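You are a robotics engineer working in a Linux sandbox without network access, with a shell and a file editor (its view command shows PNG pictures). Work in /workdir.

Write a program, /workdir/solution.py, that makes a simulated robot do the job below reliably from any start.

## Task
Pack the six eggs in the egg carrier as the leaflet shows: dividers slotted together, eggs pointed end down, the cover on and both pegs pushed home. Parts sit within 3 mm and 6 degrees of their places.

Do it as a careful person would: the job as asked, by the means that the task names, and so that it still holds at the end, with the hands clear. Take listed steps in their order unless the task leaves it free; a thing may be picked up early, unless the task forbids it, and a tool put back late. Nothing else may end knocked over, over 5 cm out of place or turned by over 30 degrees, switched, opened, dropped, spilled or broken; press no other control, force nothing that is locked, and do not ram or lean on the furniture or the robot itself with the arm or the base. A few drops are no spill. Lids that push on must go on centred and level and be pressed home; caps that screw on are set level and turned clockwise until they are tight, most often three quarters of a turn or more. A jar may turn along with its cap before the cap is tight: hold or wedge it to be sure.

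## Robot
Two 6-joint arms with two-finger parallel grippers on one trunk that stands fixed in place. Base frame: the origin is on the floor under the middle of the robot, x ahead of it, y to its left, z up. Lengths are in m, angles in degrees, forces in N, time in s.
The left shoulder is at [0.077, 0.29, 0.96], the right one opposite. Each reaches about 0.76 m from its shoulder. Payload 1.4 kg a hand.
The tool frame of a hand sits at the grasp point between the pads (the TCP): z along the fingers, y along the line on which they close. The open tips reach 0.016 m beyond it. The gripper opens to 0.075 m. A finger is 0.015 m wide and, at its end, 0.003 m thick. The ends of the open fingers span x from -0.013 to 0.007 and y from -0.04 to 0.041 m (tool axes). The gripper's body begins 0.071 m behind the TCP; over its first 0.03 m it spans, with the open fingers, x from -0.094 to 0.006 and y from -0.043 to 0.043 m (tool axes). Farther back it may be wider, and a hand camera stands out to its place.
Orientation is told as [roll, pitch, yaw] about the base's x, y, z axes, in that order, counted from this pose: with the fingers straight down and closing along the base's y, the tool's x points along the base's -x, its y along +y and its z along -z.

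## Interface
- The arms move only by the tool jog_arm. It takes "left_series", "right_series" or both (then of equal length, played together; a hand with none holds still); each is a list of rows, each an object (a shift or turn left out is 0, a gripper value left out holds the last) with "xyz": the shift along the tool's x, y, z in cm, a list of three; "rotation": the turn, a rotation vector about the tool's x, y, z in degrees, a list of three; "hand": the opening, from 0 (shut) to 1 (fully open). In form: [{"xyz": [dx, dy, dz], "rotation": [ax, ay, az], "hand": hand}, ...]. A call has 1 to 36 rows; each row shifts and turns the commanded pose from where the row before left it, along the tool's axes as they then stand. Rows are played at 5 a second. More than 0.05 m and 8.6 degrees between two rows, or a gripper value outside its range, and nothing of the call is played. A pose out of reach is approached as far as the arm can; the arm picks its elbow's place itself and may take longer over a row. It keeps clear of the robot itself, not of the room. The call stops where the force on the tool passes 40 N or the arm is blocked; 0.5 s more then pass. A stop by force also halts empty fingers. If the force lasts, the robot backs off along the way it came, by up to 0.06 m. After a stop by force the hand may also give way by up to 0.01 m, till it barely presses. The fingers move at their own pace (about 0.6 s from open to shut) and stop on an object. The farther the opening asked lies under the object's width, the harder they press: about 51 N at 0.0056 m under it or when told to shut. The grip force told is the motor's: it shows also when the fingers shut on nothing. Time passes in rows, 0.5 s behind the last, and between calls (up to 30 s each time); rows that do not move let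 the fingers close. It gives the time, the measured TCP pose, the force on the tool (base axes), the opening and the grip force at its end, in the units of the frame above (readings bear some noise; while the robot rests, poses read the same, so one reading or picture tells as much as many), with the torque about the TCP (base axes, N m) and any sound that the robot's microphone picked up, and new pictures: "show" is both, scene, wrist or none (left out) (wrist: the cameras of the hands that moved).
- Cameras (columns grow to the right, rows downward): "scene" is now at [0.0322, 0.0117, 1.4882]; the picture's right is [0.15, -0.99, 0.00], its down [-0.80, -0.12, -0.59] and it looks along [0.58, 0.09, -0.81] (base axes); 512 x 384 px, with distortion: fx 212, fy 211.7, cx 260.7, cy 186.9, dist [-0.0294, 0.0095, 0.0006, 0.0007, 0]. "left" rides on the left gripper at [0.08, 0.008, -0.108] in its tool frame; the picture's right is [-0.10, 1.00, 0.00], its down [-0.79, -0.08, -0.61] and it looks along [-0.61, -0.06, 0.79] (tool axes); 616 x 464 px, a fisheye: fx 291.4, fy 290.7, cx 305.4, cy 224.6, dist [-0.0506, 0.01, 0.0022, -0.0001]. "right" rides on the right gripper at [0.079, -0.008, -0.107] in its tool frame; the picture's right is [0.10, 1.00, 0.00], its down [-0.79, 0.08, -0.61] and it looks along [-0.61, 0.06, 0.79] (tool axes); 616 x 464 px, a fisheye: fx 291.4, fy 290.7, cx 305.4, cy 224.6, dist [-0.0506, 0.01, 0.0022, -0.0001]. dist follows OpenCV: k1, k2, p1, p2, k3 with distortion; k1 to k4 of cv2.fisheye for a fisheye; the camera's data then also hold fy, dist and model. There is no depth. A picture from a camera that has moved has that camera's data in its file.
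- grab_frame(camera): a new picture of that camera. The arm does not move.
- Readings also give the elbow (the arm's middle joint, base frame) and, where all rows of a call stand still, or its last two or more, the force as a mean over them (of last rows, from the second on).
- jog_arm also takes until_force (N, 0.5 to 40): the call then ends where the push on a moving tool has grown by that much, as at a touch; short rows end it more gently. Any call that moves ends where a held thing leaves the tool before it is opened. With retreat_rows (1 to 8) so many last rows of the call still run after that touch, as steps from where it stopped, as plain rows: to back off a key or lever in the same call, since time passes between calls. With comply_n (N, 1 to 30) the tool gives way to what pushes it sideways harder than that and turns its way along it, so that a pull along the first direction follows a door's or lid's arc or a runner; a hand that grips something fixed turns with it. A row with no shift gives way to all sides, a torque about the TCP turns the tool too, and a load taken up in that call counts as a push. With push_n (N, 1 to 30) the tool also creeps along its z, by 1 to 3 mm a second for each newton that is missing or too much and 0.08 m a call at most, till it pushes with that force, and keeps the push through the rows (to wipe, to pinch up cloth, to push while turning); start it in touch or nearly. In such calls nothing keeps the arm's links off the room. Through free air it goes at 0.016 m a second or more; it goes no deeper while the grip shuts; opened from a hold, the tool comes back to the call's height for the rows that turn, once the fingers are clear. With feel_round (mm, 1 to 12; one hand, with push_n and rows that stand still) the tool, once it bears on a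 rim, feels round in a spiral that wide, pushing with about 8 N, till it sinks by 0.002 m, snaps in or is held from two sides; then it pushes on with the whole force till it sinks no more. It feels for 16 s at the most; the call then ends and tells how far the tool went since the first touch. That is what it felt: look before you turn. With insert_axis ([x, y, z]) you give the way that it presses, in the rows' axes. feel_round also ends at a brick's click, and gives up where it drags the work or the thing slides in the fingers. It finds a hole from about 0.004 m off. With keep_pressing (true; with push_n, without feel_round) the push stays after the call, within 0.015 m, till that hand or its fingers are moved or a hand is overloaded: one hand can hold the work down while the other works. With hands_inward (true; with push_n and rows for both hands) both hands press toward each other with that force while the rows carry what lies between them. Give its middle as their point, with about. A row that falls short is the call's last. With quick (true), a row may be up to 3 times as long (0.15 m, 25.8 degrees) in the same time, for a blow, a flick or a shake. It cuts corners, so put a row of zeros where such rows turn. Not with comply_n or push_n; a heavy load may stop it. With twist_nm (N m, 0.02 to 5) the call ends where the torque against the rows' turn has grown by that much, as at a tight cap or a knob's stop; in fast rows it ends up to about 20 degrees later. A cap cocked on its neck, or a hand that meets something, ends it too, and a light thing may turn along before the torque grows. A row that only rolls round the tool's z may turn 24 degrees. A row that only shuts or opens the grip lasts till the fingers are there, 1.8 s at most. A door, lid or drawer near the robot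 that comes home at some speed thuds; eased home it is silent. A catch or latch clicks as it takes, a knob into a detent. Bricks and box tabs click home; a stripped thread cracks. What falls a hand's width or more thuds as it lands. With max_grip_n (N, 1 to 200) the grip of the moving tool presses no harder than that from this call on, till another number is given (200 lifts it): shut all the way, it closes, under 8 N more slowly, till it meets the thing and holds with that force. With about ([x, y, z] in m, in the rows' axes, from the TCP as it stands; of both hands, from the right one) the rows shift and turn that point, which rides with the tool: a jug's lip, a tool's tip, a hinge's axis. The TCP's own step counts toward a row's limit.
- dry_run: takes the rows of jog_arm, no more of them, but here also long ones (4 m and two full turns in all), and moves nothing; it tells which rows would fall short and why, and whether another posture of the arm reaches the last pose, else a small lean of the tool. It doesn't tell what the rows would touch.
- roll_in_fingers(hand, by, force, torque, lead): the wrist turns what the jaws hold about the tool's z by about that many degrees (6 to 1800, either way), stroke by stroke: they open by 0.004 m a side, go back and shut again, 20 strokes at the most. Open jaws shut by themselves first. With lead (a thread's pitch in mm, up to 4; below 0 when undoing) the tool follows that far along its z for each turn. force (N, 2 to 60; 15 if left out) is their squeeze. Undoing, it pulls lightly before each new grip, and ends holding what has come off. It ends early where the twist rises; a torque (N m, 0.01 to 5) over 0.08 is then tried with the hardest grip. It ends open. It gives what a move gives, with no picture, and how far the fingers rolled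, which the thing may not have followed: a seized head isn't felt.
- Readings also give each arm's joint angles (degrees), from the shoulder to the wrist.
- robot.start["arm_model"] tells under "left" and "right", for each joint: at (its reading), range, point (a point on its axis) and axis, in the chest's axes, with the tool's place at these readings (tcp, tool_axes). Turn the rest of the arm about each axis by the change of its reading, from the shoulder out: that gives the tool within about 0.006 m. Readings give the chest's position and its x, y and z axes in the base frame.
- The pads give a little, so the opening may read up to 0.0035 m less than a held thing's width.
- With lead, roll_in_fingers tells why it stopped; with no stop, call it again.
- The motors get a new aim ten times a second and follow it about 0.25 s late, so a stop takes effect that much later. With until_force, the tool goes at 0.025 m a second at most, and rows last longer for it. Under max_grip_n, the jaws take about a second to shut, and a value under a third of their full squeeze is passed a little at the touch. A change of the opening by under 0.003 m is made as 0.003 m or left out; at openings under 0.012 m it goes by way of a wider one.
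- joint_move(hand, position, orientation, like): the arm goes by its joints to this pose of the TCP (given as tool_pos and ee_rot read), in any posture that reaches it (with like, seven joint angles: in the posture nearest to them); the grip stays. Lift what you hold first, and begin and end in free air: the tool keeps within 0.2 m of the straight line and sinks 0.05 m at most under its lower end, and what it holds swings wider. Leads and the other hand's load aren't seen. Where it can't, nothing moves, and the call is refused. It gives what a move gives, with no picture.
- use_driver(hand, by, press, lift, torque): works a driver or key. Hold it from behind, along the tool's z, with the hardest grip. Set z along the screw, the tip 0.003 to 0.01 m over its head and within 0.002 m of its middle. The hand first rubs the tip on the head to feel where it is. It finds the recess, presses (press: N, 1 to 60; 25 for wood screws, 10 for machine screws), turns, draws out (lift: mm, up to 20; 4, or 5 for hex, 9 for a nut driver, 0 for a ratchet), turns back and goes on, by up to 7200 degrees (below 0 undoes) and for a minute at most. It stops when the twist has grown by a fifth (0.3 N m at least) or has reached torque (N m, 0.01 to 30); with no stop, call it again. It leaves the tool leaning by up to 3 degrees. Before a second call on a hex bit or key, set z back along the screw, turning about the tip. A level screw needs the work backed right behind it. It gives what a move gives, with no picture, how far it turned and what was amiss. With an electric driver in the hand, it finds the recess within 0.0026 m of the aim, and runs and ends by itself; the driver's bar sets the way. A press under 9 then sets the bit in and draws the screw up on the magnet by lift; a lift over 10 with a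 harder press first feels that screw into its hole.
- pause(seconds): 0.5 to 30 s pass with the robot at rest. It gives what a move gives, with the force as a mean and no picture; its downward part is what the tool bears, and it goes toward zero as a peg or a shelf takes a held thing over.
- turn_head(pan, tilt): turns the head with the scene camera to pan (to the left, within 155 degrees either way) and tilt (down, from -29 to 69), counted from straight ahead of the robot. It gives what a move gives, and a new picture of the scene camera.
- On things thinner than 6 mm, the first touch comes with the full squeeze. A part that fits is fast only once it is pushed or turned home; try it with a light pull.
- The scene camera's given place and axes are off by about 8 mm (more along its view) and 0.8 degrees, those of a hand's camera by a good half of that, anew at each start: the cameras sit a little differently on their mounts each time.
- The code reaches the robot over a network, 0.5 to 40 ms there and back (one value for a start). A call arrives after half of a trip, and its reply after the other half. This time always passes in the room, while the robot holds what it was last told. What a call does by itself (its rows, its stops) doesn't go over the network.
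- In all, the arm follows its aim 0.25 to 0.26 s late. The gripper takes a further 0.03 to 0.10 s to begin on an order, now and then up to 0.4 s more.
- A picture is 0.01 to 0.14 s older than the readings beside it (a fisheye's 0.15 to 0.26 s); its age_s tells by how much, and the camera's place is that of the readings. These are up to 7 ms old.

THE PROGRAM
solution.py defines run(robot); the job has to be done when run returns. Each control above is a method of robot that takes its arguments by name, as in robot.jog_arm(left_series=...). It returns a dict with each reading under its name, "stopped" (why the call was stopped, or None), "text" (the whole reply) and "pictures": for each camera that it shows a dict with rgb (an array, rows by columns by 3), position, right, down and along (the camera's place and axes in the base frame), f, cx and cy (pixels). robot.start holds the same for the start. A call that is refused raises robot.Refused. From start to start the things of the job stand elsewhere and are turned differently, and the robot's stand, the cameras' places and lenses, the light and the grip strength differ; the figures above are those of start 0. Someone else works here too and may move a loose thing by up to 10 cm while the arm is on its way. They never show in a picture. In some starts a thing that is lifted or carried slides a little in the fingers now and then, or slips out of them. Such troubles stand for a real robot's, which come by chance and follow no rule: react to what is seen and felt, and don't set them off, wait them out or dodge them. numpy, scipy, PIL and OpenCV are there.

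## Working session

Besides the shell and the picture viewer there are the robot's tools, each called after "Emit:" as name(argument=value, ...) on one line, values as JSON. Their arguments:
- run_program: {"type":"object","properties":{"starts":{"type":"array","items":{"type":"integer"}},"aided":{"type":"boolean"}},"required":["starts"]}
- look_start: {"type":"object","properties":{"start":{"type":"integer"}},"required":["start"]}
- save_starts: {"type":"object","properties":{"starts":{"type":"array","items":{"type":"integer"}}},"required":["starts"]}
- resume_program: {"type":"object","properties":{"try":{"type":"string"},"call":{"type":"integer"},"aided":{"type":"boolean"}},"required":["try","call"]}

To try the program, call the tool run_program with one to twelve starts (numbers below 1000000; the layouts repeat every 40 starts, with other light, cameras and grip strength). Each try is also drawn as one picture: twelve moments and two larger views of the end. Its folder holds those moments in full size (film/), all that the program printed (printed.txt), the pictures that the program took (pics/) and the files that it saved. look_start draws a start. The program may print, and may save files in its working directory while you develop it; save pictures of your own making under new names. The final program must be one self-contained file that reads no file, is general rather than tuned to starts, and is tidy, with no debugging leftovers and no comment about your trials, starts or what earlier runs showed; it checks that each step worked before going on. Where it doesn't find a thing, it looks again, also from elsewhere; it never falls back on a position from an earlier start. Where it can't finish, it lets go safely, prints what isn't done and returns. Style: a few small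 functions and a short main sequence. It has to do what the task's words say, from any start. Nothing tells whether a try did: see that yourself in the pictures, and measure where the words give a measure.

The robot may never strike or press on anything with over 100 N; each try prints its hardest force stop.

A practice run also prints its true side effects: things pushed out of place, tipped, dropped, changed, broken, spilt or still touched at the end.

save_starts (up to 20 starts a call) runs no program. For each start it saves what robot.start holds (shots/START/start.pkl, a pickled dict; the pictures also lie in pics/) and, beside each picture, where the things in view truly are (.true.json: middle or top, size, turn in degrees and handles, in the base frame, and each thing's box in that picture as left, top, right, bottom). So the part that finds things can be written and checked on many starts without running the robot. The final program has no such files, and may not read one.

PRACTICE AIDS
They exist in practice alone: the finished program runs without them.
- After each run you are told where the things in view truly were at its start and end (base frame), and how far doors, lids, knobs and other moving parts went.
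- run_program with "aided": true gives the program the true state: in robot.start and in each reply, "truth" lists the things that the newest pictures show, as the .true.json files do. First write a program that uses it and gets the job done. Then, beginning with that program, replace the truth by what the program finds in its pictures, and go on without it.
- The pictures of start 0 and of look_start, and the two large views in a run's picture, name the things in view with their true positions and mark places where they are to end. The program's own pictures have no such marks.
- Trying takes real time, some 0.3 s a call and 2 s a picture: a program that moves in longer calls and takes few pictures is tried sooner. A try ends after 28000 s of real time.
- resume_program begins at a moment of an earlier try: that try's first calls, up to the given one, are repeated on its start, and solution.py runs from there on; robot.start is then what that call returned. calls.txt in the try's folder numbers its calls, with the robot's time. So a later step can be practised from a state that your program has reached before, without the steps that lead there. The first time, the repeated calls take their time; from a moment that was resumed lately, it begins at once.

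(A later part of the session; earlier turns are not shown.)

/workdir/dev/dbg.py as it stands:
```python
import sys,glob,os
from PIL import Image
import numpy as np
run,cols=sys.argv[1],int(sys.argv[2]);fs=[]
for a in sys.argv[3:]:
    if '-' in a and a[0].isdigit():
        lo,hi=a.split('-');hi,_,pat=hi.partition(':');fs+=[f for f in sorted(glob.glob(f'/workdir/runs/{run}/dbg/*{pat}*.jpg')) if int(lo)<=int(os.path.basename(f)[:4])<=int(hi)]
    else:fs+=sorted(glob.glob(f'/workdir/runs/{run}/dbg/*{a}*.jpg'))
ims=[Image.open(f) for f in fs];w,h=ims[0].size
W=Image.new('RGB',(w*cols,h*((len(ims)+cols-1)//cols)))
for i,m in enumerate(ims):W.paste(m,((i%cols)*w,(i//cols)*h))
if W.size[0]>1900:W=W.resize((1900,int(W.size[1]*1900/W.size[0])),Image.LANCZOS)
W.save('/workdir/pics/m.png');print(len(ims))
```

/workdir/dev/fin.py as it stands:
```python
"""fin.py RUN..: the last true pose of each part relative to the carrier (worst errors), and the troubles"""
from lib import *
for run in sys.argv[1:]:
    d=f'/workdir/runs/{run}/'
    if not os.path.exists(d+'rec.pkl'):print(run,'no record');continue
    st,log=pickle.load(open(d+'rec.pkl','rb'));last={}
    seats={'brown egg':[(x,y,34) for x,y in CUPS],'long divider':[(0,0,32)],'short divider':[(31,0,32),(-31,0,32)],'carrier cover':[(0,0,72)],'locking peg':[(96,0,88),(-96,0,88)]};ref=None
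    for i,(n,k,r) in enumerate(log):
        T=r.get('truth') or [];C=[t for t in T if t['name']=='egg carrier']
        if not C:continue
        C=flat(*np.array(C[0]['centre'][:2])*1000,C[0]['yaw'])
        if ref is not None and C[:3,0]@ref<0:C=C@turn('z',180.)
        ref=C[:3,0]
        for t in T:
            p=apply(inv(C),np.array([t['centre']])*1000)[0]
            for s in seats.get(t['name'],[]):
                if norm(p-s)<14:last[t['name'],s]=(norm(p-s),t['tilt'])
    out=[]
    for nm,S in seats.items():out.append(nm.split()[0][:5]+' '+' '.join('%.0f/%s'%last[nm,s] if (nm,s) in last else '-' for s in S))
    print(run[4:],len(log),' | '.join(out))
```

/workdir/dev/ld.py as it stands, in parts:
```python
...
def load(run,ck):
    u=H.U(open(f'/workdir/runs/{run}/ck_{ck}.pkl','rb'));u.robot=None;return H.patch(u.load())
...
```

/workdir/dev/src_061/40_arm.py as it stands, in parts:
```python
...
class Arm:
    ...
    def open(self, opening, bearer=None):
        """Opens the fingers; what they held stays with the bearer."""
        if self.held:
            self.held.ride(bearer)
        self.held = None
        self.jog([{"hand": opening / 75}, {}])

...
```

```bash
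cd /workdir; python3 dev/fin.py $(cd runs; ls -d 062_*); grep -n "#####" runs/062_start184/log.txt
```

```text
start160 1600 brown 1/0 0/1 1/2 1/3 1/1 0/1 | long 0/0 | short 1/0 1/0 | carri 1/0 | locki 2/0 1/0
start164 1506 brown 0/1 1/1 0/1 1/0 1/1 1/0 | long 0/0 | short 1/0 0/0 | carri 1/0 | locki 2/0 0/1
start165 1597 brown 1/1 0/1 1/0 1/0 1/1 1/0 | long 0/0 | short 0/0 2/0 | carri 1/0 | locki 1/0 2/0
start166 1604 brown 0/1 0/0 0/2 0/2 0/1 0/0 | long 0/0 | short 0/0 1/0 | carri 1/0 | locki 0/0 0/0
start171 1667 brown 0/1 1/2 0/1 0/1 0/1 0/1 | long 1/0 | short 1/0 1/0 | carri 0/0 | locki 1/0 1/0
start173 1570 brown 0/3 0/1 0/0 1/0 1/1 1/0 | long 0/0 | short 0/0 0/0 | carri 1/0 | locki 0/0 2/0
start180 1839 brown 1/0 0/0 1/2 0/0 1/0 1/2 | long 0/0 | short 0/0 0/0 | carri 1/0 | locki 1/0 0/0
start181 1528 brown 0/0 0/2 0/0 0/0 1/0 1/0 | long 0/0 | short 0/0 0/0 | carri 1/0 | locki 1/0 0/0
start184 2238 brown 1/1 1/1 1/1 1/2 0/2 1/0 | long 0/0 | short 1/0 1/0 | carri 1/0 | locki 2/0 0/0
start189 1590 brown 1/0 0/1 1/1 1/0 1/1 1/1 | long 0/0 | short 0/0 0/0 | carri 0/0 | locki 0/0 1/0
start196 1972 brown 0/1 0/1 0/2 0/1 1/0 1/0 | long 1/0 | short 1/0 0/0 | carri 1/0 | locki 0/0 1/0
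start197 1548 brown 0/0 1/1 0/0 1/0 1/1 1/2 | long 0/0 | short 1/0 1/0 | carri 1/0 | locki 2/0 0/0
1:   0  ##### finding the parts
19:  40  ##### bringing the carrier near
43:  97  ##### divider 1 of 3
78: 209  ##### divider 2 of 3
225: 711  ##### divider 3 of 3
264: 807  ##### egg 1 of 6
300: 907  ##### egg 2 of 6
331:1018  ##### egg 3 of 6
363:1124  ##### egg 4 of 6
395:1221  ##### egg 5 of 6
427:1338  ##### egg 6 of 6
461:1460  ##### standing the eggs upright
469:1468  ##### the cover
603:1862  ##### peg 1 of 2
678:2041  ##### peg 2 of 2
753:2230  ##### checking the pegs
764:2237  ##### finish
```

```bash
cd /workdir; sed -n 78,225p runs/062_start184/log.txt | cut -c1-190
```

```text
 209  ##### divider 2 of 3
 209  APPROACH divider
 210    travel r [260.0 -320.0 990.0] q [ -5. -15. 115.  70.   1.   5.]
 211    travel l [603.3 380.6 833.2] q [  4.  64.  41.  67.  -1. -92.]
 213    see l rack 0.86 moved [1.5 0.9 0.7 0.0 -0.0 0.1]
 219    slide l 6 calls way [4.1 2.4 -28.6] err [-1.1 -0.4 -0.1 0.1 0.1 0.1] lead [-0.1 1.2 -4.2]
 221    see l rack 0.86 moved [-0.5 -0.4 -0.4 0.2 -0.0 0.0]
 228    slide l 7 calls way [2.0 -0.9 -22.4] err [-0.4 0.1 -0.3 0.1 0.0 -0.1] lead [0.9 -0.5 -4.1]
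 230    see l rack 0.89 moved [-0.0 -1.7 -0.0 0.2 0.0 -0.2]
 237    slide l 7 calls way [0.2 -1.8 0.0] err [-1.8 -0.4 -4.3 -0.1 0.4 0.1] lead [2.1 -0.3 0.9]
 239    see l rack 0.90 moved [0.4 0.2 0.5 0.1 0.0 0.1]
 246    slide l 7 calls way [2.1 0.5 4.3] err [0.1 0.5 -0.2 0.1 -0.0 0.0] lead [1.2 -0.5 -1.9]
 248    see l rack 0.89 moved [-0.2 0.0 -0.4 -0.1 -0.0 -0.0]
 252  slide l 3 calls way [-0.2 0.1 -5.2] err [-0.6 -0.3 -0.4 0.2 0.1 0.1] lead [0.2 -0.7 -4.9]
 254  shut l 6.5
 263  slide l 7 calls way [0.0 0.0 45.0] err [-1.0 -0.1 -1.2 -0.0 0.2 -0.0] lead [3.2 0.2 4.2]
 263  RECOVER
 270    slide l 6 calls way [-2.3 -0.3 39.9] err [0.4 -0.1 -1.2 0.0 -0.1 0.0] lead [2.3 -0.1 2.5]
 270    REFIND divider
 271      travel l [519.2 425.3 947.8] q [ 18.  34.  68.  57. -19. -39.]
 274      travel l [530.8 335.8 947.8] q [ 3. 31. 74. 51. 10. 26.]
 276  APPROACH divider
 277    travel l [604.5 379.1 833.5] q [  4.  64.  41.  67.  -1. -92.]
 279    see l rack 0.87 moved [0.2 1.8 0.1 -0.1 -0.1 0.1]
 286    slide l 7 calls way [4.0 3.3 -30.3] err [0.2 0.4 -1.4 0.2 0.2 0.1] lead [1.6 1.3 -4.9]
 288    see l rack 0.83 moved [-0.4 -0.0 -0.0 0.1 0.0 0.1]
 299    slide l 11 calls way [0.8 -0.1 -20.4] err [0.4 -0.2 1.0 0.1 -0.2 0.2] lead [3.0 1.0 0.7]
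 301    see l rack 0.85 moved [-0.0 -0.9 0.1 0.1 -0.0 -0.0]
 308    slide l 7 calls way [-0.4 -1.1 -1.2] err [0.7 0.2 -0.2 -0.1 -0.1 0.2] lead [1.3 -1.5 -2.8]
 310    see l rack 0.87 moved [0.2 -1.0 -0.1 -0.0 -0.0 -0.1]
 313  slide l 2 calls way [0.7 -0.9 -4.5] err [-0.2 0.4 -0.9 0.0 0.0 -0.0] lead [2.2 -1.1 -1.6]
 315  shut l 6.5
 324  slide l 7 calls way [0.0 0.0 45.0] err [-0.1 0.0 0.7 0.2 -0.1 -0.0] lead [3.8 -0.3 4.1]
 324  RECOVER
 331    slide l 6 calls way [-2.4 -0.3 39.9] err [-1.0 1.4 -0.9 -0.4 0.1 0.1] lead [2.5 -0.1 1.1]
 331    REFIND divider
 332      travel l [519.1 425.2 947.9] q [ 19.  34.  69.  57. -19. -39.]
 335      travel l [530.7 335.7 947.9] q [ 3. 31. 74. 51. 10. 26.]
 337  APPROACH divider
 338    travel l [603.3 379.0 833.4] q [  4.  61.  46.  63.  -1. -92.]
 340    see l rack 0.89 moved [-0.1 2.0 -0.3 -0.2 -0.0 0.2]
 353    slide l 13 calls way [3.3 2.3 -31.5] err [0.1 -0.2 0.8 0.2 -0.0 0.1] lead [3.1 0.6 3.5]
 355    see l rack 0.87 moved [0.1 -1.3 0.5 0.1 -0.0 -0.2]
 366    slide l 11 calls way [1.7 -1.8 -23.1] err [2.6 0.1 4.6 -0.1 -0.5 -0.1] lead [2.7 -0.0 -0.4]
 368    see l rack 0.85 moved [-0.3 -0.7 -0.2 0.1 0.0 0.0]
 375    slide l 7 calls way [-3.0 -0.8 -5.0] err [-0.3 0.1 -0.3 0.1 0.1 -0.1] lead [3.2 -1.6 -0.3]
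 377    see l rack 0.88 moved [0.4 -0.8 0.0 0.0 0.1 -0.1]
 382  slide l 4 calls way [0.3 -0.6 -4.7] err [0.4 -0.5 0.3 0.1 0.0 -0.1] lead [2.6 -2.4 -2.7]
 384  shut l 6.5
 393  slide l 7 calls way [0.0 0.0 45.0] err [0.0 0.3 -0.3 0.1 0.1 -0.0] lead [3.9 -0.7 5.1]
 393  RECOVER
 400    slide l 6 calls way [-2.7 -0.2 39.8] err [1.2 1.0 2.7 0.1 -0.3 -0.3] lead [2.5 -0.5 2.1]
 400    REFIND divider
 401      travel l [519.2 424.5 947.8] q [ 18.  34.  68.  57. -18. -39.]
 404      travel l [530.7 335.0 947.8] q [ 3. 30. 75. 50. 10. 26.]
 406  APPROACH divider
 407    travel l [602.5 378.2 833.3] q [  4.  59.  51.  60.  -1. -92.]
 409    see l rack 0.88 moved [-0.2 2.7 0.2 -0.2 0.2 0.1]
 416    slide l 7 calls way [5.6 3.2 -30.8] err [0.7 -0.1 -0.4 -0.1 0.0 0.1] lead [2.7 0.6 -4.7]
 418    see l rack 0.85 moved [-0.3 -0.0 -0.4 0.1 -0.1 0.1]
 426    slide l 8 calls way [0.4 0.2 -21.9] err [-0.2 0.1 -0.3 0.0 0.2 -0.1] lead [3.6 -0.4 2.2]
 428    see l rack 0.88 moved [-0.0 -1.4 0.5 -0.0 -0.1 -0.2]
 435    slide l 7 calls way [0.2 -1.5 1.0] err [0.6 0.3 0.2 0.1 -0.2 -0.0] lead [0.8 -1.0 -5.1]
 437    see l rack 0.90 moved [0.5 -0.9 -0.4 0.0 0.1 -0.0]
 442  slide l 4 calls way [0.2 -1.3 -5.2] err [-0.0 -0.0 -0.6 0.0 0.1 0.1] lead [2.5 -1.7 -3.8]
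 444  shut l 6.5
 453  slide l 7 calls way [0.0 0.0 45.0] err [0.8 1.5 1.1 0.0 -0.2 0.3] lead [4.0 0.2 2.9]
 453  RECOVER
 460    slide l 6 calls way [-3.0 -0.2 39.8] err [0.3 -0.8 -0.6 -0.2 -0.3 0.0] lead [3.0 0.9 3.6]
 460    REFIND divider
 461      travel l [519.3 424.9 947.7] q [ 18.  35.  68.  57. -19. -39.]
 464      travel l [530.8 335.4 947.7] q [ 3. 31. 75. 50. 11. 26.]
 466  APPROACH divider
 467    travel l [605.4 378.7 833.5] q [  4.  66.  37.  70.  -1. -92.]
 469    see l rack 0.92 moved [-0.0 2.6 0.1 -0.2 -0.1 0.2]
 479    slide l 10 calls way [4.0 4.2 -31.1] err [-0.6 1.1 -1.0 -0.0 0.2 0.1] lead [1.8 0.5 -3.7]
 481    see l rack 0.87 moved [0.0 -1.8 0.2 0.2 -0.1 -0.2]
 491    slide l 10 calls way [2.5 -1.4 -19.7] err [1.5 -1.4 1.6 -0.2 -0.1 -0.1] lead [3.4 -1.3 0.5]
 493    see l rack 0.85 moved [0.3 -1.0 -0.5 0.0 0.1 -0.0]
 500    slide l 7 calls way [-1.2 0.3 -2.2] err [0.2 -0.1 0.5 -0.0 -0.1 0.2] lead [4.3 -0.2 1.7]
 502    see l rack 0.86 moved [-0.2 0.4 0.7 0.1 -0.0 -0.0]
 509  slide l 6 calls way [-2.0 0.3 -7.9] err [1.1 -0.7 0.1 0.3 -0.2 -0.1] lead [2.2 -0.8 -3.5]
 511  shut l 6.5
 520  slide l 7 calls way [0.0 0.0 45.0] err [1.4 -0.6 2.8 0.0 -0.3 -0.1] lead [2.9 0.4 1.0]
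 520  RECOVER
 527    slide l 6 calls way [-2.3 -0.4 39.9] err [2.2 0.0 4.8 0.0 -0.6 0.1] lead [3.5 0.2 -2.6]
 527    REFIND divider
 528      travel l [519.3 425.0 948.2] q [ 18.  34.  69.  57. -18. -39.]
 531      travel l [530.9 335.5 948.2] q [ 3. 31. 74. 51. 10. 26.]
 533  APPROACH divider
 534    travel l [605.4 378.8 834.0] q [  4.  66.  37.  70.  -1. -92.]
 536    see l rack 0.92 moved [0.0 2.4 -0.3 -0.3 0.0 0.2]
 543    slide l 7 calls way [3.6 3.6 -32.3] err [0.9 0.6 -1.3 0.2 -0.0 0.0] lead [2.7 2.6 -4.3]
 545    see l rack 0.86 moved [-0.1 -0.1 -0.0 0.2 -0.1 -0.0]
 555    slide l 10 calls way [0.1 -0.9 -21.0] err [-0.2 0.2 0.3 0.1 -0.1 -0.0] lead [3.7 -0.1 0.7]
 557    see l rack 0.86 moved [-0.0 -2.2 -0.1 0.1 0.0 -0.2]
 559    slide l 2 calls way [0.2 -2.5 -0.5] err [0.1 0.0 -0.4 -0.1 -0.1 0.2] lead [2.5 -0.8 -1.5]
 561    see l rack 0.85 moved [0.2 -0.7 0.0 0.0 -0.0 -0.0]
 565  slide l 3 calls way [0.8 -0.3 -3.3] err [-0.6 0.0 0.0 -0.1 0.1 0.1] lead [2.3 -0.7 -3.1]
 567  shut l 6.5
 576  slide l 7 calls way [0.0 0.0 45.0] err [0.7 -0.4 0.3 0.3 0.0 0.2] lead [3.5 0.2 0.7]
 576  RECOVER
 583    slide l 6 calls way [-1.9 -0.3 39.9] err [-1.1 -0.9 -4.7 -0.0 0.3 -0.0] lead [4.3 -0.2 1.7]
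 583    REFIND divider
 584      travel l [519.4 424.5 947.9] q [ 18.  34.  68.  57. -18. -39.]
 587      travel l [530.9 335.0 947.9] q [ 3. 31. 74. 51. 11. 26.]
 589  APPROACH divider
 590    travel l [601.9 368.5 832.1] q [ 9. 58. 52. 57.  8. 82.]
 592    see l rack 0.91 moved [-0.7 3.3 -0.3 -0.4 0.1 0.2]
 601    slide l 9 calls way [4.2 8.0 -29.8] err [-0.8 0.3 -0.7 -0.0 0.1 -0.1] lead [3.1 1.7 -3.7]
 603    see l rack 0.89 moved [-0.4 -0.8 0.1 -0.1 0.1 0.0]
 614    slide l 11 calls way [2.4 1.0 -20.9] err [0.3 1.4 -1.3 -0.3 -0.1 0.2] lead [2.1 -0.7 -2.2]
 616    see l rack 0.90 moved [0.3 -0.7 0.4 0.0 0.1 -0.0]
 623    slide l 7 calls way [0.9 -0.9 3.0] err [-0.7 -1.6 -3.1 -0.2 -0.1 -0.0] lead [4.2 0.2 1.5]
 625    see l rack 0.92 moved [0.1 -1.0 -0.1 0.1 -0.0 -0.1]
 627    slide l 2 calls way [1.0 -0.2 2.3] err [0.2 0.4 -0.3 0.1 -0.2 0.0] lead [3.5 -0.1 0.5]
 629    see l rack 0.90 moved [0.1 -0.3 -0.0 -0.1 0.1 0.0]
 635  slide l 5 calls way [-0.4 -0.8 -6.8] err [0.4 -0.1 0.2 0.1 -0.1 -0.1] lead [2.8 -1.2 -4.1]
 637  shut l 1.5
 639  shut l 1.5
 639  PUT
 640    carry l 1 calls err [-0.7 -2.1 3.6 -0.3 -0.2 0.8]
 641    travel r [276.1 -133.0 936.4] q [ 25. -29. 148.  18.  25.  23.]
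 644      see l carrier 0.94 moved [-0.4 -0.4 -0.3 0.1 -0.4 0.0]
 644      see r divider 0.84 moved [-0.6 0.2 0.7 0.0 0.4 0.2]
 644    => divider [32.4 2.0 75.6] ypr [-89.1 5.4 1.0] grip [-12.0 0.2 30.3] F [0.8 0.1 0.3]
 655    slide l 11 calls way [0.1 1.1 -19.8] err [0.1 -0.2 -0.8 -0.1 -0.0 -0.0] lead [1.9 2.3 -0.1]
 658      see l carrier 0.92 moved [0.4 0.6 -0.0 -0.1 -0.1 -0.1]
 658    => divider [32.0 2.3 55.2] ypr [-90.1 6.0 0.0] grip [-12.0 0.2 30.3] F [-0.6 0.2 -0.1]
 667    slide l 9 calls way [0.2 0.9 -9.7] err [-0.9 0.4 -0.6 0.1 0.3 -0.0] lead [0.5 2.0 -0.7]
 670      see l carrier 0.89 moved [-0.2 0.1 0.1 -0.0 0.0 0.0]
 670    => divider [30.7 1.5 44.8] ypr [-90.1 5.7 -0.1] grip [-11.9 0.1 30.2] F [-0.5 -1.3 0.1]
 673    slide l 3 calls way [-2.3 -0.3 0.6] err [-0.4 0.0 -0.2 0.1 0.1 0.1] lead [0.6 1.9 1.9]
 676      see l carrier 0.90 moved [-0.7 -0.6 0.4 -0.0 -0.0 -0.1]
 676    => divider [30.5 -0.4 44.9] ypr [-89.7 5.8 -0.0] grip [-11.8 -0.1 30.2] F [1.7 -1.7 -1.4]
 682    slide l 6 calls way [2.6 -0.4 -6.0] err [-0.0 0.2 0.6 0.2 0.0 -0.1] lead [0.1 1.5 -2.8]
 685      see l carrier 0.93 moved [0.1 0.7 -0.3 -0.0 0.2 0.1]
 685    => divider [31.5 -0.8 37.9] ypr [-90.4 0.2 -0.1] grip [-11.8 -0.0 30.1] F [-0.2 -0.8 0.9]
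 696    slide l 11 calls way [0.8 0.3 -19.3] err [0.1 -0.1 1.6 -0.1 0.2 -0.0] lead [1.1 2.8 -8.0]
 699      see l carrier 0.91 moved [0.3 0.5 -0.5 0.1 -0.0 0.0]
 699    => divider [31.7 -0.5 20.7] ypr [-90.0 -0.3 0.2] grip [-11.8 -0.1 30.0] F [-1.1 0.9 3.3]
 708  slide l 7 calls way [0.0 0.0 45.0] err [0.5 0.7 -0.2 -0.0 0.1 0.2] lead [2.3 -0.6 3.4]
 708  APPROVE divider
 711      see l carrier 0.93 moved [-0.3 -1.0 0.8 -0.0 -0.0 -0.2]
 711      see r divider 0.56 moved [-2.0 -0.2 0.1 -0.1 -0.1 -3.6]
 711    => divider [32.8 -3.4 21.5] ypr [-92.6 -0.4 0.6] F [-0.1 1.2 -0.6]
 711  CHECKPOINT 4
 711  ##### divider 3 of 3
```

```bash
cd /workdir; python3 - <<'E'
import pickle,numpy as np
st,log=pickle.load(open('/workdir/runs/062_start184/rec.pkl','rb'))
for i in list(range(246,257))+list(range(628,641)):
    n,k,d=log[i]
    if 'left_width' not in d:print(i+1,n);continue
    T=[t for t in d.get('truth') or [] if 'short' in t['name']]
    print(i+1,n,{a:b for a,b in k.items() if 'series' not in a},[r.get('hand') for r in k.get('left_series',[])],round(d['left_width']*1000,1),d['left_grip_force'],(np.array(d['left_tool_pos'])*1000).round(1),d['left_ee_rot'],d['left_force'],[(np.round(np.array(t['centre'])*1000),t.get('tilt')) for t in T][:1])
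E
cat src/40_arm.py; grep -n "RACK\|SLOT" src/20_shapes.py
```

```text
247 pause {'seconds': 0.5} [] 21.7 0.1 [607.3 381.1 782.1] [8.3, -0.4, -88.3] [1.1, 0.4, 0.3] [(array([610., 390., 760.]), 0)]
248 grab_frame
249 jog_arm {} [0.10666666666666667, None] 7.6 0.1 [607.2 380.6 782.2] [8.3, -0.4, -88.4] [-0.7, 0.4, 0.3] [(array([610., 390., 760.]), 0)]
250 jog_arm {} [None] 7.6 0.0 [608.1 380.9 781.8] [8.5, -0.4, -88.3] [0.4, -0.2, 0.3] [(array([610., 390., 760.]), 0)]
251 jog_arm {} [None] 7.6 0.0 [607.5 380.7 779.5] [8.4, -0.4, -88.3] [3.1, 1.2, 0.7] [(array([610., 390., 760.]), 0)]
252 jog_arm {} [None] 7.6 0.0 [606.4 380.4 776.6] [8.2, -0.4, -88.3] [-0.7, 0.2, 1.1] [(array([610., 390., 760.]), 2)]
253 jog_arm {} [None] 7.6 0.1 [604.8 382.4 773.8] [8.1, -0.4, -88.2] [-0.8, 0.2, -1.6] [(array([609., 390., 760.]), 10)]
254 jog_arm {'max_grip_n': 40} [0.0, None, None, None] 6.5 36.9 [604.8 380.7 773.9] [8.1, -0.4, -88.3] [3.1, -0.9, -0.9] [(array([609., 390., 760.]), 10)]
255 jog_arm {} [None] 6.5 36.9 [604.8 382.8 774. ] [8.4, -0.4, -88.1] [10.8, -0.1, -0.1] [(array([609., 390., 760.]), 10)]
256 jog_arm {} [0.21333333333333335, None] 15.6 0.0 [604.8 381.5 773.5] [8.4, -0.4, -88.2] [0.4, 0.7, -0.3] [(array([610., 390., 760.]), 0)]
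257 jog_arm {} [None] 15.6 0.1 [602.7 381.1 775.6] [8.0, -0.4, -88.2] [1.4, 0.2, -1.4] [(array([610., 390., 760.]), 3)]
629 grab_frame
630 jog_arm {} [0.10666666666666667, None] 7.0 0.0 [608.4 376.6 785.2] [-11.8, -9.1, 93.7] [-1.4, -0.3, -0.7] [(array([609., 390., 760.]), 10)]
631 jog_arm {} [None] 7.0 0.1 [608.5 376.6 785.2] [-11.8, -9.1, 93.7] [-2.1, -0.1, 0.5] [(array([609., 390., 760.]), 10)]
632 jog_arm {} [None] 7.0 0.0 [608.7 376.2 782.7] [-12.0, -9.2, 93.7] [-0.4, 0.6, 0.2] [(array([609., 390., 760.]), 10)]
633 jog_arm {} [None] 7.0 0.1 [608.  376.9 779.5] [-11.6, -9.1, 93.7] [-1.4, -0.3, 2.0] [(array([609., 390., 760.]), 10)]
634 jog_arm {} [None] 7.0 0.0 [608.4 376.  780. ] [-11.7, -9.1, 93.6] [-0.1, -0.8, 0.3] [(array([609., 390., 760.]), 10)]
635 jog_arm {} [None] 7.0 0.1 [608.5 375.7 778.6] [-11.7, -9.1, 93.6] [-3.0, 0.6, 1.7] [(array([609., 390., 760.]), 10)]
636 jog_arm {} [None] 7.0 0.1 [606.9 377.2 778.4] [-12.0, -9.2, 93.8] [8.4, 2.1, 0.4] [(array([609., 390., 760.]), 10)]
637 jog_arm {'max_grip_n': 40} [0.0, None, None, None] 1.5 50.3 [608.3 376.7 778.2] [-12.3, -9.1, 93.9] [2.3, 0.9, -0.6] [(array([609., 390., 760.]), 10)]
638 jog_arm {} [None, None, None, None, None, None, None, None, None, None, None, None, None, None, None, None, None, None, None, None, None, None] 1.5 49.5 [598.2 375.6 809.2] [-11.3, -9.0, 93.7] [1.0, 0.2, -0.6] [(array([598., 388., 791.]), 9)]
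639 jog_arm {'max_grip_n': 40} [0.0, None, None, None] 1.5 49.5 [598.2 375.6 809.1] [-11.3, -9.0, 93.7] [1.4, 0.3, -1.0] [(array([598., 388., 791.]), 9)]
640 jog_arm {} [None, None, None, None, None, None, None, None, None, None, None, None, None, None, None, None, None, None, None, None, None, None, None, None, None, None, None, None] 1.5 49.9 [348.7  -1.4 843.2] [-3.0, -15.6, 4.0] [0.2, -0.7, 1.1] [(array([369.,   5., 827.]), 6)]
641 jog_arm {} [] 1.5 49.9 [348.7  -1.3 843.1] [-3.0, -15.6, 4.0] [-0.1, 0.8, 1.0] [(array([369.,   5., 827.]), 6)]


# ---------------------------------------------------------------- arms

def corners(low, high, counts):
    return np.array(list(product(*(np.linspace(a, b, n) for a, b, n in zip(low, high, counts)))))


# The fingers' carriages, the gripper's body, the wrist behind it and the camera, in the tool frame.
HOUSINGS = [corners((-93, -30, -62), (6, 30, -62), (9, 6, 1)), corners((-94, -43, -101), (6, 43, -71), (5, 5, 2)),
            corners((-80, -36, -230), (-8, 36, -110), (2, 2, 4)), corners((58, -22, -126), (95, 22, -92), (3, 3, 3))]
ARM_MARGIN = 14.0       # the robot stops an arm that comes nearer than this to the other
LIMITS = np.array([(-140, -85, 6, -86, -80, -114), (140, 115, 172, 86, 80, 114)], float)


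class Arm:
    """One arm. Its motors' readings plus the offsets, counted from its root, give the tool's true pose."""

    def __init__(self, robot, side):
        self.robot, self.side = robot, side
        self.nominal = np.array([60.0, 300.0 if side == "left" else -300.0, 960.0])
        self.rest = shift(260, 420 if side == "left" else -320, TABLE + 250) @ aimed(0, 10)
        self.held, self.narrowest, self.force, self.held_widths = None, 0.0, 0.0, []
        self.forget_calibration()
        self.read(robot.start)
        self.command, self.lead = forward(self.nominal, self.joints), np.zeros(6)

    def forget_calibration(self):
        g = np.sign(self.nominal[1])
        self.root, self.offsets, self.mount, self.white = self.nominal, np.zeros(6), shift(80, 7.9 * g, -107.4), None
        self.mount[:3, :3] = Rotation.from_matrix(
            [[-0.0976 * g, -0.7871, -0.6091], [0.9952, -0.0772 * g, -0.0598 * g], [0, -0.612, 0.7908]]).as_matrix()

    def read(self, reply):
        pose = shift(*np.array(reply[self.side + "_tool_pos"]) * 1000)
        pose[:3, :3] = Rotation.from_euler("xyz", reply[self.side + "_ee_rot"], degrees=True).as_matrix()
        self.joints = inverse(self.nominal, pose @ DOWN)[0]
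        self.width = reply[self.side + "_width"] * 1000
        if self.held and self.held.shape is EGG and self.width < self.held_widths[-1] - 0.75:
            self.note_slide()

    def note_slide(self):
        """An egg that has slid down in the fingers is held where it is thinner, which tells how far it has gone."""
        self.held_widths.append(self.width)
        before, now = 9 * np.sqrt(self.held_widths[0] - np.array(self.held_widths[-2:]))
        self.held.pose = shift(z=before - now) @ self.held.pose

    def tool_at(self, joints):
        return forward(self.root, joints + self.offsets)

    @property
    def pose(self):
        return self.tool_at(self.joints)

    def jog(self, rows, **options):
        for first in range(0, len(rows), 36):
            reply = self.robot.jog_arm(**{self.side + "_series": rows[first:first + 36]}, **options)
            self.read(reply)
            if reply["stopped"] or any("out of reach" in reading for reading in reply):
                self.command, self.lead = forward(self.nominal, self.joints), np.zeros(6)
                raise Failed(f"the {self.side} arm was stopped: {reply['stopped'] or 'it can go no farther'}")

    def play(self, tools, opening=None):
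        """Takes the tool through the poses, one to a row; the opening is in mm."""
        rows = []
        for joints in inverse(self.root, np.array([nudged(tool, self.lead) for tool in tools]))[0]:
            aim = forward(self.nominal, np.clip(joints - self.offsets, *LIMITS))
            way = between(self.command, aim)
            count = int(max(norm(way[:3]) / 45, norm(way[3:]) / 8)) + 1
            for _ in range(count):
                step = to_step(inv(self.command) @ nudged(self.command, way / count))
                self.command = nudged(self.command, way / count)
                rows.append({"xyz": (step[:3] / 10).tolist(), "rotation": step[3:].tolist()})
        if opening is not None:
            rows[0]["hand"] = opening / 75
        self.jog(rows)

    def slide(self, goal, step=5.0, within=0.8, tries=6, most=12.0):
        """Moves the tool straight to the goal, leading the soft joints by their error."""
        start, limit = self.pose, np.repeat([most, most / 6], 3)
        way = between(start, goal)
        count = int(max(norm(way[:3]), 2 * norm(way[3:])) / step) + 1
        for i in range(1, count + tries + 1):
            aim = nudged(start, way * min(i / count, 1))
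            self.play([aim])
            error = between(self.pose, aim)
            if i >= count and norm(error * (1, 1, 0.7, 1, 1, 0.7)) < within:
                break
            self.lead = np.clip(self.lead + 0.65 * error, -limit, limit)

    def relax(self):
        """Stops pressing on whatever the tool touches."""
        self.lead = np.zeros(6)
        self.play([self.pose])

    def open(self, opening, bearer=None):
        """Opens the fingers; what they held stays with the bearer."""
        if self.held:
            self.held.ride(bearer)
        self.held = None
        self.jog([{"hand": opening / 75}, {}])

    def shut(self, force):
        self.force = force
        self.jog([{"hand": 0.0}, {}, {}, {}], max_grip_n=force)

    def hold(self, thing, narrowest):
        self.held, self.narrowest, self.held_widths = thing, narrowest, [self.width]
        thing.ride(self)

    def has_dropped(self, force=None):
        """Shuts the fingers again on what they should hold, and tells whether they are empty."""
        if self.held:
            self.shut(force or self.force)
        return self.held is not None and self.width < self.narrowest

    def strain(self, tools):
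        """What it costs to take up each tool pose; 1000 or more if it is out of reach."""
        joints, spare = inverse(self.root, tools)
        room = np.minimum(joints - self.offsets - LIMITS[0], LIMITS[1] - joints + self.offsets).min(-1)
        return 45 / np.maximum(spare - 4, 0.01) + 14 / np.maximum(room - 1, 0.01)

    def spheres(self, tools):
        """Centres and radii of spheres that enclose the hand and the forearm."""
        elbow, wrist, _ = (link[..., None, :3, 3] for link in links(self.root, inverse(self.root, tools)[0]))
        forearm = elbow + (wrist - elbow) * np.array([0, 0.35, 0.7, 1])[:, None]
        hand = apply(tools, np.array([(-4, 0, 0), (-15, 25, -50), (-15, -25, -50), (-55, 0, -80), (-44, 0, -165),
                                      (75, 0, -115), (15, 0, -110)], float))
        return np.concatenate([hand, forearm], -2), np.array([32, 40, 40, 58, 55, 36, 35, 55, 50, 50, 55])
133:SLOT_PLAY = 11.0        # how far a divider can lean in the rack
159:RACK_SLOTS = [(LONG, shift(0, -50, 8)), (SHORT, shift(0, 0, 8)), (SHORT, shift(0, 50, 8))]
160:RACK, FULL_RACK, FULL_TRAY = rack_shape([]), rack_shape(RACK_SLOTS), FullTrayShape()
```

```bash
cd /workdir; python3 dev/dbg.py 062_start184 2 246-249 628-630; ls runs/062_start184/dbg | sed -n 30,60p; grep -h "shut l" runs/06*/log.txt | awk '{print $4}' | sort -n | uniq -c | head -20
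```

```text
2
0418_l_rack.jpg
0428_l_rack.jpg
0437_l_rack.jpg
0469_l_rack.jpg
0481_l_rack.jpg
0493_l_rack.jpg
0502_l_rack.jpg
0536_l_rack.jpg
0545_l_rack.jpg
0557_l_rack.jpg
0561_l_rack.jpg
0592_l_rack.jpg
0603_l_rack.jpg
0616_l_rack.jpg
0625_l_rack.jpg
0629_l_rack.jpg
0644_l_carrier.jpg
0644_r_divider.jpg
0658_l_carrier.jpg
0670_l_carrier.jpg
0676_l_carrier.jpg
0685_l_carrier.jpg
0699_l_carrier.jpg
0711_l_carrier.jpg
0711_r_divider.jpg
0715_l_rack.jpg
0724_l_rack.jpg
0732_l_rack.jpg
0745_l_carrier.jpg
0745_r_divider.jpg
0756_l_carrier.jpg
      1 0.0
     18 1.4
     55 1.5
     68 1.6
     13 1.7
     38 1.8
      8 1.9
      4 2.0
      1 2.2
      1 2.4
      1 2.5
      2 3.0
      1 3.2
      2 3.4
      1 3.5
      2 3.8
      1 4.0
      1 4.1
      2 4.3
      4 4.4
```

View /workdir/pics/m.png

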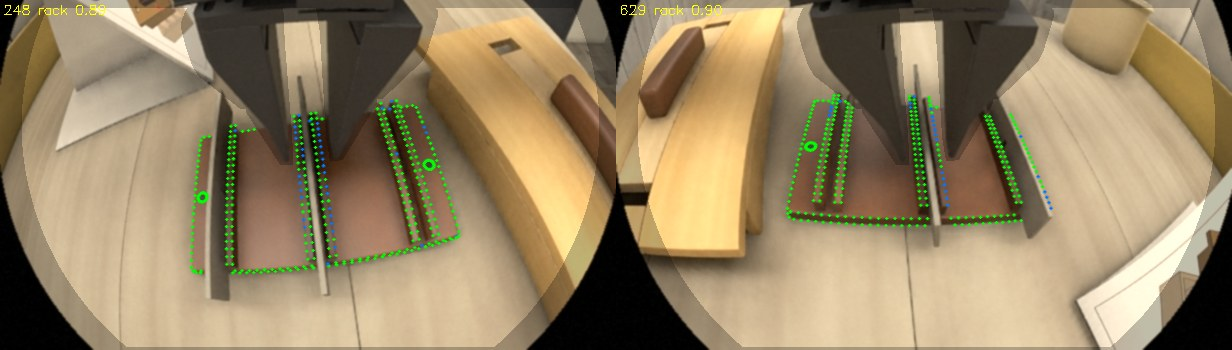

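```bash
cd /workdir; sed -n 128,160p src/20_shapes.py; for f in runs/06[012]*/log.txt runs/05[016]*/log.txt; do awk -v f=$f '/#####/{s=$0} /shut l/{if(s~/divider/&&last!~/shut/) printf "%s ", $4} {last=$0} END{print f}' $f; done | awk '{print}' | column -t | head -80
```

```text
    return Shape("dark", lines, boxes, symmetry=360)


EGG_SEAT = 6.0          # the height of an egg's tip in a cup
EGG_PIVOT = 21.8        # the point over its tip that an egg turns about when it leans in a cup
SLOT_PLAY = 11.0        # how far a divider can lean in the rack
TRAY_TO_EDGE, TRAY_TO_WALL = 135.0, 350.0    # from the tray to the table's front edge, and to the wall on its right
TRAY_CUPS = np.array([(x, y, EGG_SEAT) for x in (-75, 0, 75) for y in (-37.5, 37.5)])
CUPS = [(x, y) for x in (-62, 0, 62) for y in (-31, 31)]
CARRIER = Shape(
    "wood",
    mirrored([[(0, 69.2, 44), (102.4, 69.2, 44), (102.4, 14, 44)], [(0, 69.2, 0), (102.4, 69.2, 0), (102.4, 0, 0)],
              [(102.4, 69.2, 0), (102.4, 69.2, 44)], [(38, 62.1, 44), (93.1, 62.1, 44), (93.1, 14, 44)],
              [(38, 62, 20), (93, 62, 20), (93, 8, 20)]] + [[(0, 62.1, z), (24, 62.1, z)] for z in (20, 44)]
             + [[(x, 14, 44), (x, 14, 96), (x, 9, 102), (x, 0, 102)] for x in (93, 103)]
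             + [[(x, 0, 77.3), (x, 7, 77.3), (x, 7, 88.4), (x, 0, 88.4)] for x in (93, 103)])
    + [circle(x, y, 20, 17.5) for x, y in CUPS],
    mirrored([((-102.4, -69.2, 0), (102.4, 69.2, 20)), ((-102.4, 62, 0), (102.4, 69.2, 44)),
              ((93, -69.2, 0), (102.4, 69.2, 44)), ((93, -14, 44), (103, 14, 77.3)), ((93, 7, 44), (103, 14, 96)),
              ((93, -9, 88.4), (103, 9, 102))]))
COVER = Shape(
    "wood",
    mirrored(block(125.5, 69.2, 27, 34)
             + [[(0, 8, 55.5), (44.3, 8, 55.5), (44.3, 0, 55.5)], [(44.3, 8, 38), (44.3, 8, 53.5)],
                [(91.5, 0, 34), (91.5, 15.5, 34), (104.5, 15.5, 34), (104.5, 0, 34)],
                [(0, 68.9, 0), (102.4, 68.9, 0), (102.4, 68.9, 27)]]),
    mirrored([((-125.5, -69.2, 27), (125.5, 69.2, 34)), ((-44.3, -8, 34), (44.3, 8, 55.5)),
              ((-102.4, 62, 0), (102.4, 68.9, 27))]))
TRAY = Shape("brown", mirrored(block(110, 70, 0, 15)), [((-110, -70, 0), (110, 70, 15))])
DECK = Shape("dark", mirrored(block(163, 400, 700, 864)), [((-163, -400, 700), (163, 400, 864))])
EGG, PEG, LONG, SHORT = EggShape(), PegShape(), divider_shape(92), divider_shape(61)
RACK_SLOTS = [(LONG, shift(0, -50, 8)), (SHORT, shift(0, 0, 8)), (SHORT, shift(0, 50, 8))]
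RACK, FULL_RACK, FULL_TRAY = rack_shape([]), rack_shape(RACK_SLOTS), FullTrayShape()bash: column: command not found
```

```bash
cd /workdir; sed -n 112,128p src/20_shapes.py; cat > dev/dgr.py <<'E'
import pickle,numpy as np,glob,sys
for r in sorted(glob.glob('/workdir/runs/'+sys.argv[1])):
    st,log=pickle.load(open(r+'/rec.pkl','rb'));out=[]
    for i,(n,k,d) in enumerate(log[:750]):
        if k.get('max_grip_n') and 'left_series' in k and 5<log[i-1][2].get('left_width',0)*1000<9.5:
            out.append('w%.1f z%.1f>%.1f r%.0f p%.0f g%d'%(d['left_width']*1000,log[i-2][2]['left_tool_pos'][2]*1000-740,d['left_tool_pos'][2]*1000-740,*d['left_ee_rot'][:2],k['max_grip_n']))
    print(r[14:].replace('start',''),' | '.join(out))
E
python3 dev/dgr.py '06*'
```

```text
def divider_shape(half):
    ends = [[(half, 1.5, z), (half, 1.5, 23.5 - z)] for z in (1.5, 3)]
    return Shape("dark", mirrored(block(half, 1.5, 0, 23.5) + ends), [((-half, -1.5, 0), (half, 1.5, 23.5))])


def rack_shape(slots):
    """The rack with dividers standing in the given slots."""
    lines = mirrored(block(44.4, 71.7, 0, 7.4)) + [circle(0, y, 8, 3) for y in (-66, 66)]
    boxes = [((-44.4, -71.7, 0), (44.4, 71.7, 7.4))]
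    for y, side in product((-50, 0, 50), (-1, 1)):
        lines += [[(-44.4, y + side * edge, 16.9), (44.4, y + side * edge, 16.9)] for edge in (3.6, 6.6)]
        boxes += [((-44.4, y + side * 3.6, 0), (44.4, y + side * 6.6, 16.9))]
    for shape, place in slots:
        lines += [apply(place, line) for line in shape.lines]
        boxes += list(apply(place, shape.boxes))
    return Shape("dark", lines, boxes, symmetry=360)
060_115 w1.7 z34.3>33.5 r2 p-9 g40 | w1.8 z36.9>35.1 r2 p1 g40 | w1.8 z33.9>32.5 r-2 p-0 g40
060_116 w1.6 z36.8>37.4 r1 p-8 g40 | w1.6 z31.4>32.7 r8 p-1 g40
060_117 w1.6 z36.8>36.9 r-3 p-10 g40 | w1.6 z36.9>37.1 r-2 p-10 g40 | w1.6 z37.7>37.8 r3 p1 g40
060_118 w1.5 z38.8>38.8 r-4 p-13 g40 | w1.5 z35.9>38.4 r-4 p-3 g40 | w1.5 z42.1>43.5 r5 p3 g40
060_119 w1.6 z36.3>35.6 r1 p-8 g40 | w1.6 z33.2>32.4 r-1 p-1 g40 | w1.6 z34.4>34.8 r0 p-2 g40
060_120 w1.4 z38.1>40.1 r-1 p-10 g40 | w1.4 z39.1>40.2 r8 p0 g40 | w3.8 z39.5>39.2 r-21 p-10 g12
060_121 w1.8 z37.3>36.7 r-2 p-12 g40 | w1.6 z39.8>39.9 r2 p2 g40 | w1.8 z39.9>39.3 r12 p2 g40
060_122 w1.5 z35.7>36.3 r0 p-9 g40 | w1.9 z34.8>36.8 r0 p2 g40 | w1.5 z34.9>36.1 r1 p-1 g40
060_123 w1.8 z34.2>34.5 r-3 p-7 g40 | w1.8 z33.2>33.9 r4 p-2 g40 | w1.8 z33.7>35.5 r2 p-2 g40
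060_124 w1.7 z34.2>34.0 r-3 p-10 g40 | w1.7 z35.3>34.2 r9 p0 g40 | w4.4 z33.5>33.8 r-22 p-20 g12
060_125 w1.5 z39.5>40.6 r-3 p-12 g40 | w1.9 z45.1>42.6 r9 p3 g40 | w3.0 z41.0>41.1 r-22 p-3 g12
060_126 w1.5 z32.2>32.9 r0 p-11 g40 | w1.5 z35.6>35.6 r8 p2 g40 | w4.4 z28.2>29.0 r-21 p-11 g12
061_127 w1.8 z35.3>34.6 r1 p-11 g40 | w1.8 z34.9>33.8 r-1 p2 g40 | w1.8 z35.0>35.5 r8 p1 g40
061_128 w1.6 z33.7>33.6 r2 p-9 g40 | w1.6 z35.8>35.6 r2 p2 g40 | w1.6 z35.6>34.9 r-0 p-0 g40
061_129 w1.5 z37.9>38.4 r-2 p-8 g40 | w1.5 z36.2>36.3 r2 p-2 g40 | w1.7 z34.3>36.2 r9 p-2 g40
061_130 w1.5 z38.5>38.0 r-3 p-10 g40 | w1.7 z38.0>38.0 r3 p1 g40 | w1.7 z37.0>37.7 r9 p0 g40
061_131 w1.6 z38.9>38.6 r-3 p-8 g40 | w1.6 z35.4>35.4 r10 p-2 g40 | w4.1 z35.9>36.8 r-23 p-17 g12
061_132 w1.5 z35.8>35.7 r-1 p-11 g40 | w1.5 z38.2>39.7 r1 p1 g40 | w1.5 z39.8>39.9 r10 p1 g40
061_133 w1.6 z35.5>37.0 r-3 p-11 g40 | w1.6 z38.2>40.5 r10 p1 g40 | w3.2 z41.9>42.2 r-23 p-20 g12
061_134 w1.6 z37.2>37.8 r-2 p-9 g40 | w1.6 z38.5>39.4 r-1 p0 g40 | w1.8 z38.3>37.5 r-2 p1 g40
061_135 w1.8 z32.9>33.4 r-1 p-10 g40 | w1.8 z35.0>35.9 r1 p1 g40 | w1.4 z37.6>38.3 r1 p1 g40
061_137 w1.6 z38.2>39.8 r3 p-7 g40 | w1.8 z33.4>34.8 r-2 p-3 g40 | w1.6 z36.7>37.4 r-2 p-3 g40
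061_138 w1.6 z35.5>35.4 r3 p-8 g40 | w2.0 z34.5>33.1 r-3 p-0 g40
061_157 w1.7 z34.7>34.7 r-2 p-11 g40 | w1.9 z37.1>37.5 r10 p1 g40
062_160 w1.5 z38.0>38.0 r-1 p-10 g40 | w1.5 z36.1>37.5 r8 p0 g40 | w3.4 z39.2>40.6 r-21 p-10 g12
062_164 w1.5 z35.5>34.6 r-3 p-10 g40 | w1.8 z34.8>32.9 r10 p0 g40 | w4.4 z34.1>33.9 r-22 p-20 g12
062_165 w1.6 z38.2>37.3 r-3 p-12 g40 | w1.6 z43.5>44.4 r-11 p-2 g40 | w2.4 z41.5>44.7 r-21 p-3 g12
062_166 w1.4 z31.9>32.1 r1 p-10 g40 | w1.4 z31.8>31.8 r7 p2 g40 | w4.3 z28.8>29.1 r-21 p-11 g12
062_171 w1.5 z35.6>38.1 r-3 p-8 g40 | w1.5 z36.0>38.9 r10 p-2 g40 | w4.0 z36.3>37.4 r-23 p-17 g12
062_173 w1.5 z37.9>38.5 r-3 p-12 g40 | w1.5 z39.7>40.0 r11 p2 g40 | w3.0 z42.3>45.0 r-23 p-20 g12
062_180 w1.6 z35.0>34.0 r1 p-11 g40 | w1.8 z33.9>33.9 r8 p1 g40
062_181 w1.8 z30.8>31.1 r2 p-11 g40 | w2.2 z27.9>27.1 r-10 p0 g12 | w5.0 z24.2>24.2 r-21 p-10 g12
062_184 w1.5 z37.5>37.6 r-2 p-10 g40 | w6.5 z36.6>33.9 r8 p-0 g40 | w6.5 z36.2>33.5 r8 p-0 g40 | w6.5 z37.4>33.8 r9 p-0 g40 | w6.5 z36.4>34.6 r10 p-1 g40 | w6.5 z37.6>34.2 r8 p-0 g40 | w6.5 z37.1>33.9 r8 p-1 g40 | w1.5 z38.6>38.2 r-12 p-9 g40 | w3.8 z39.8>40.5 r-23 p-9 g12
062_189 w1.8 z35.1>36.4 r-3 p-11 g40 | w1.8 z36.7>38.7 r9 p1 g40 | w9.1 z36.3>36.4 r-22 p-20 g12 | w3.5 z37.7>39.2 r-22 p-20 g12
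062_196 w1.6 z36.0>34.4 r0 p-8 g40 | w1.9 z32.6>33.5 r8 p-1 g40 | w4.6 z30.6>31.7 r-22 p-8 g12
062_197 w1.6 z35.9>37.5 r-2 p-11 g40 | w1.6 z36.0>39.0 r9 p1 g40 | w3.4 z37.0>38.9 r-20 p-21 g12
```

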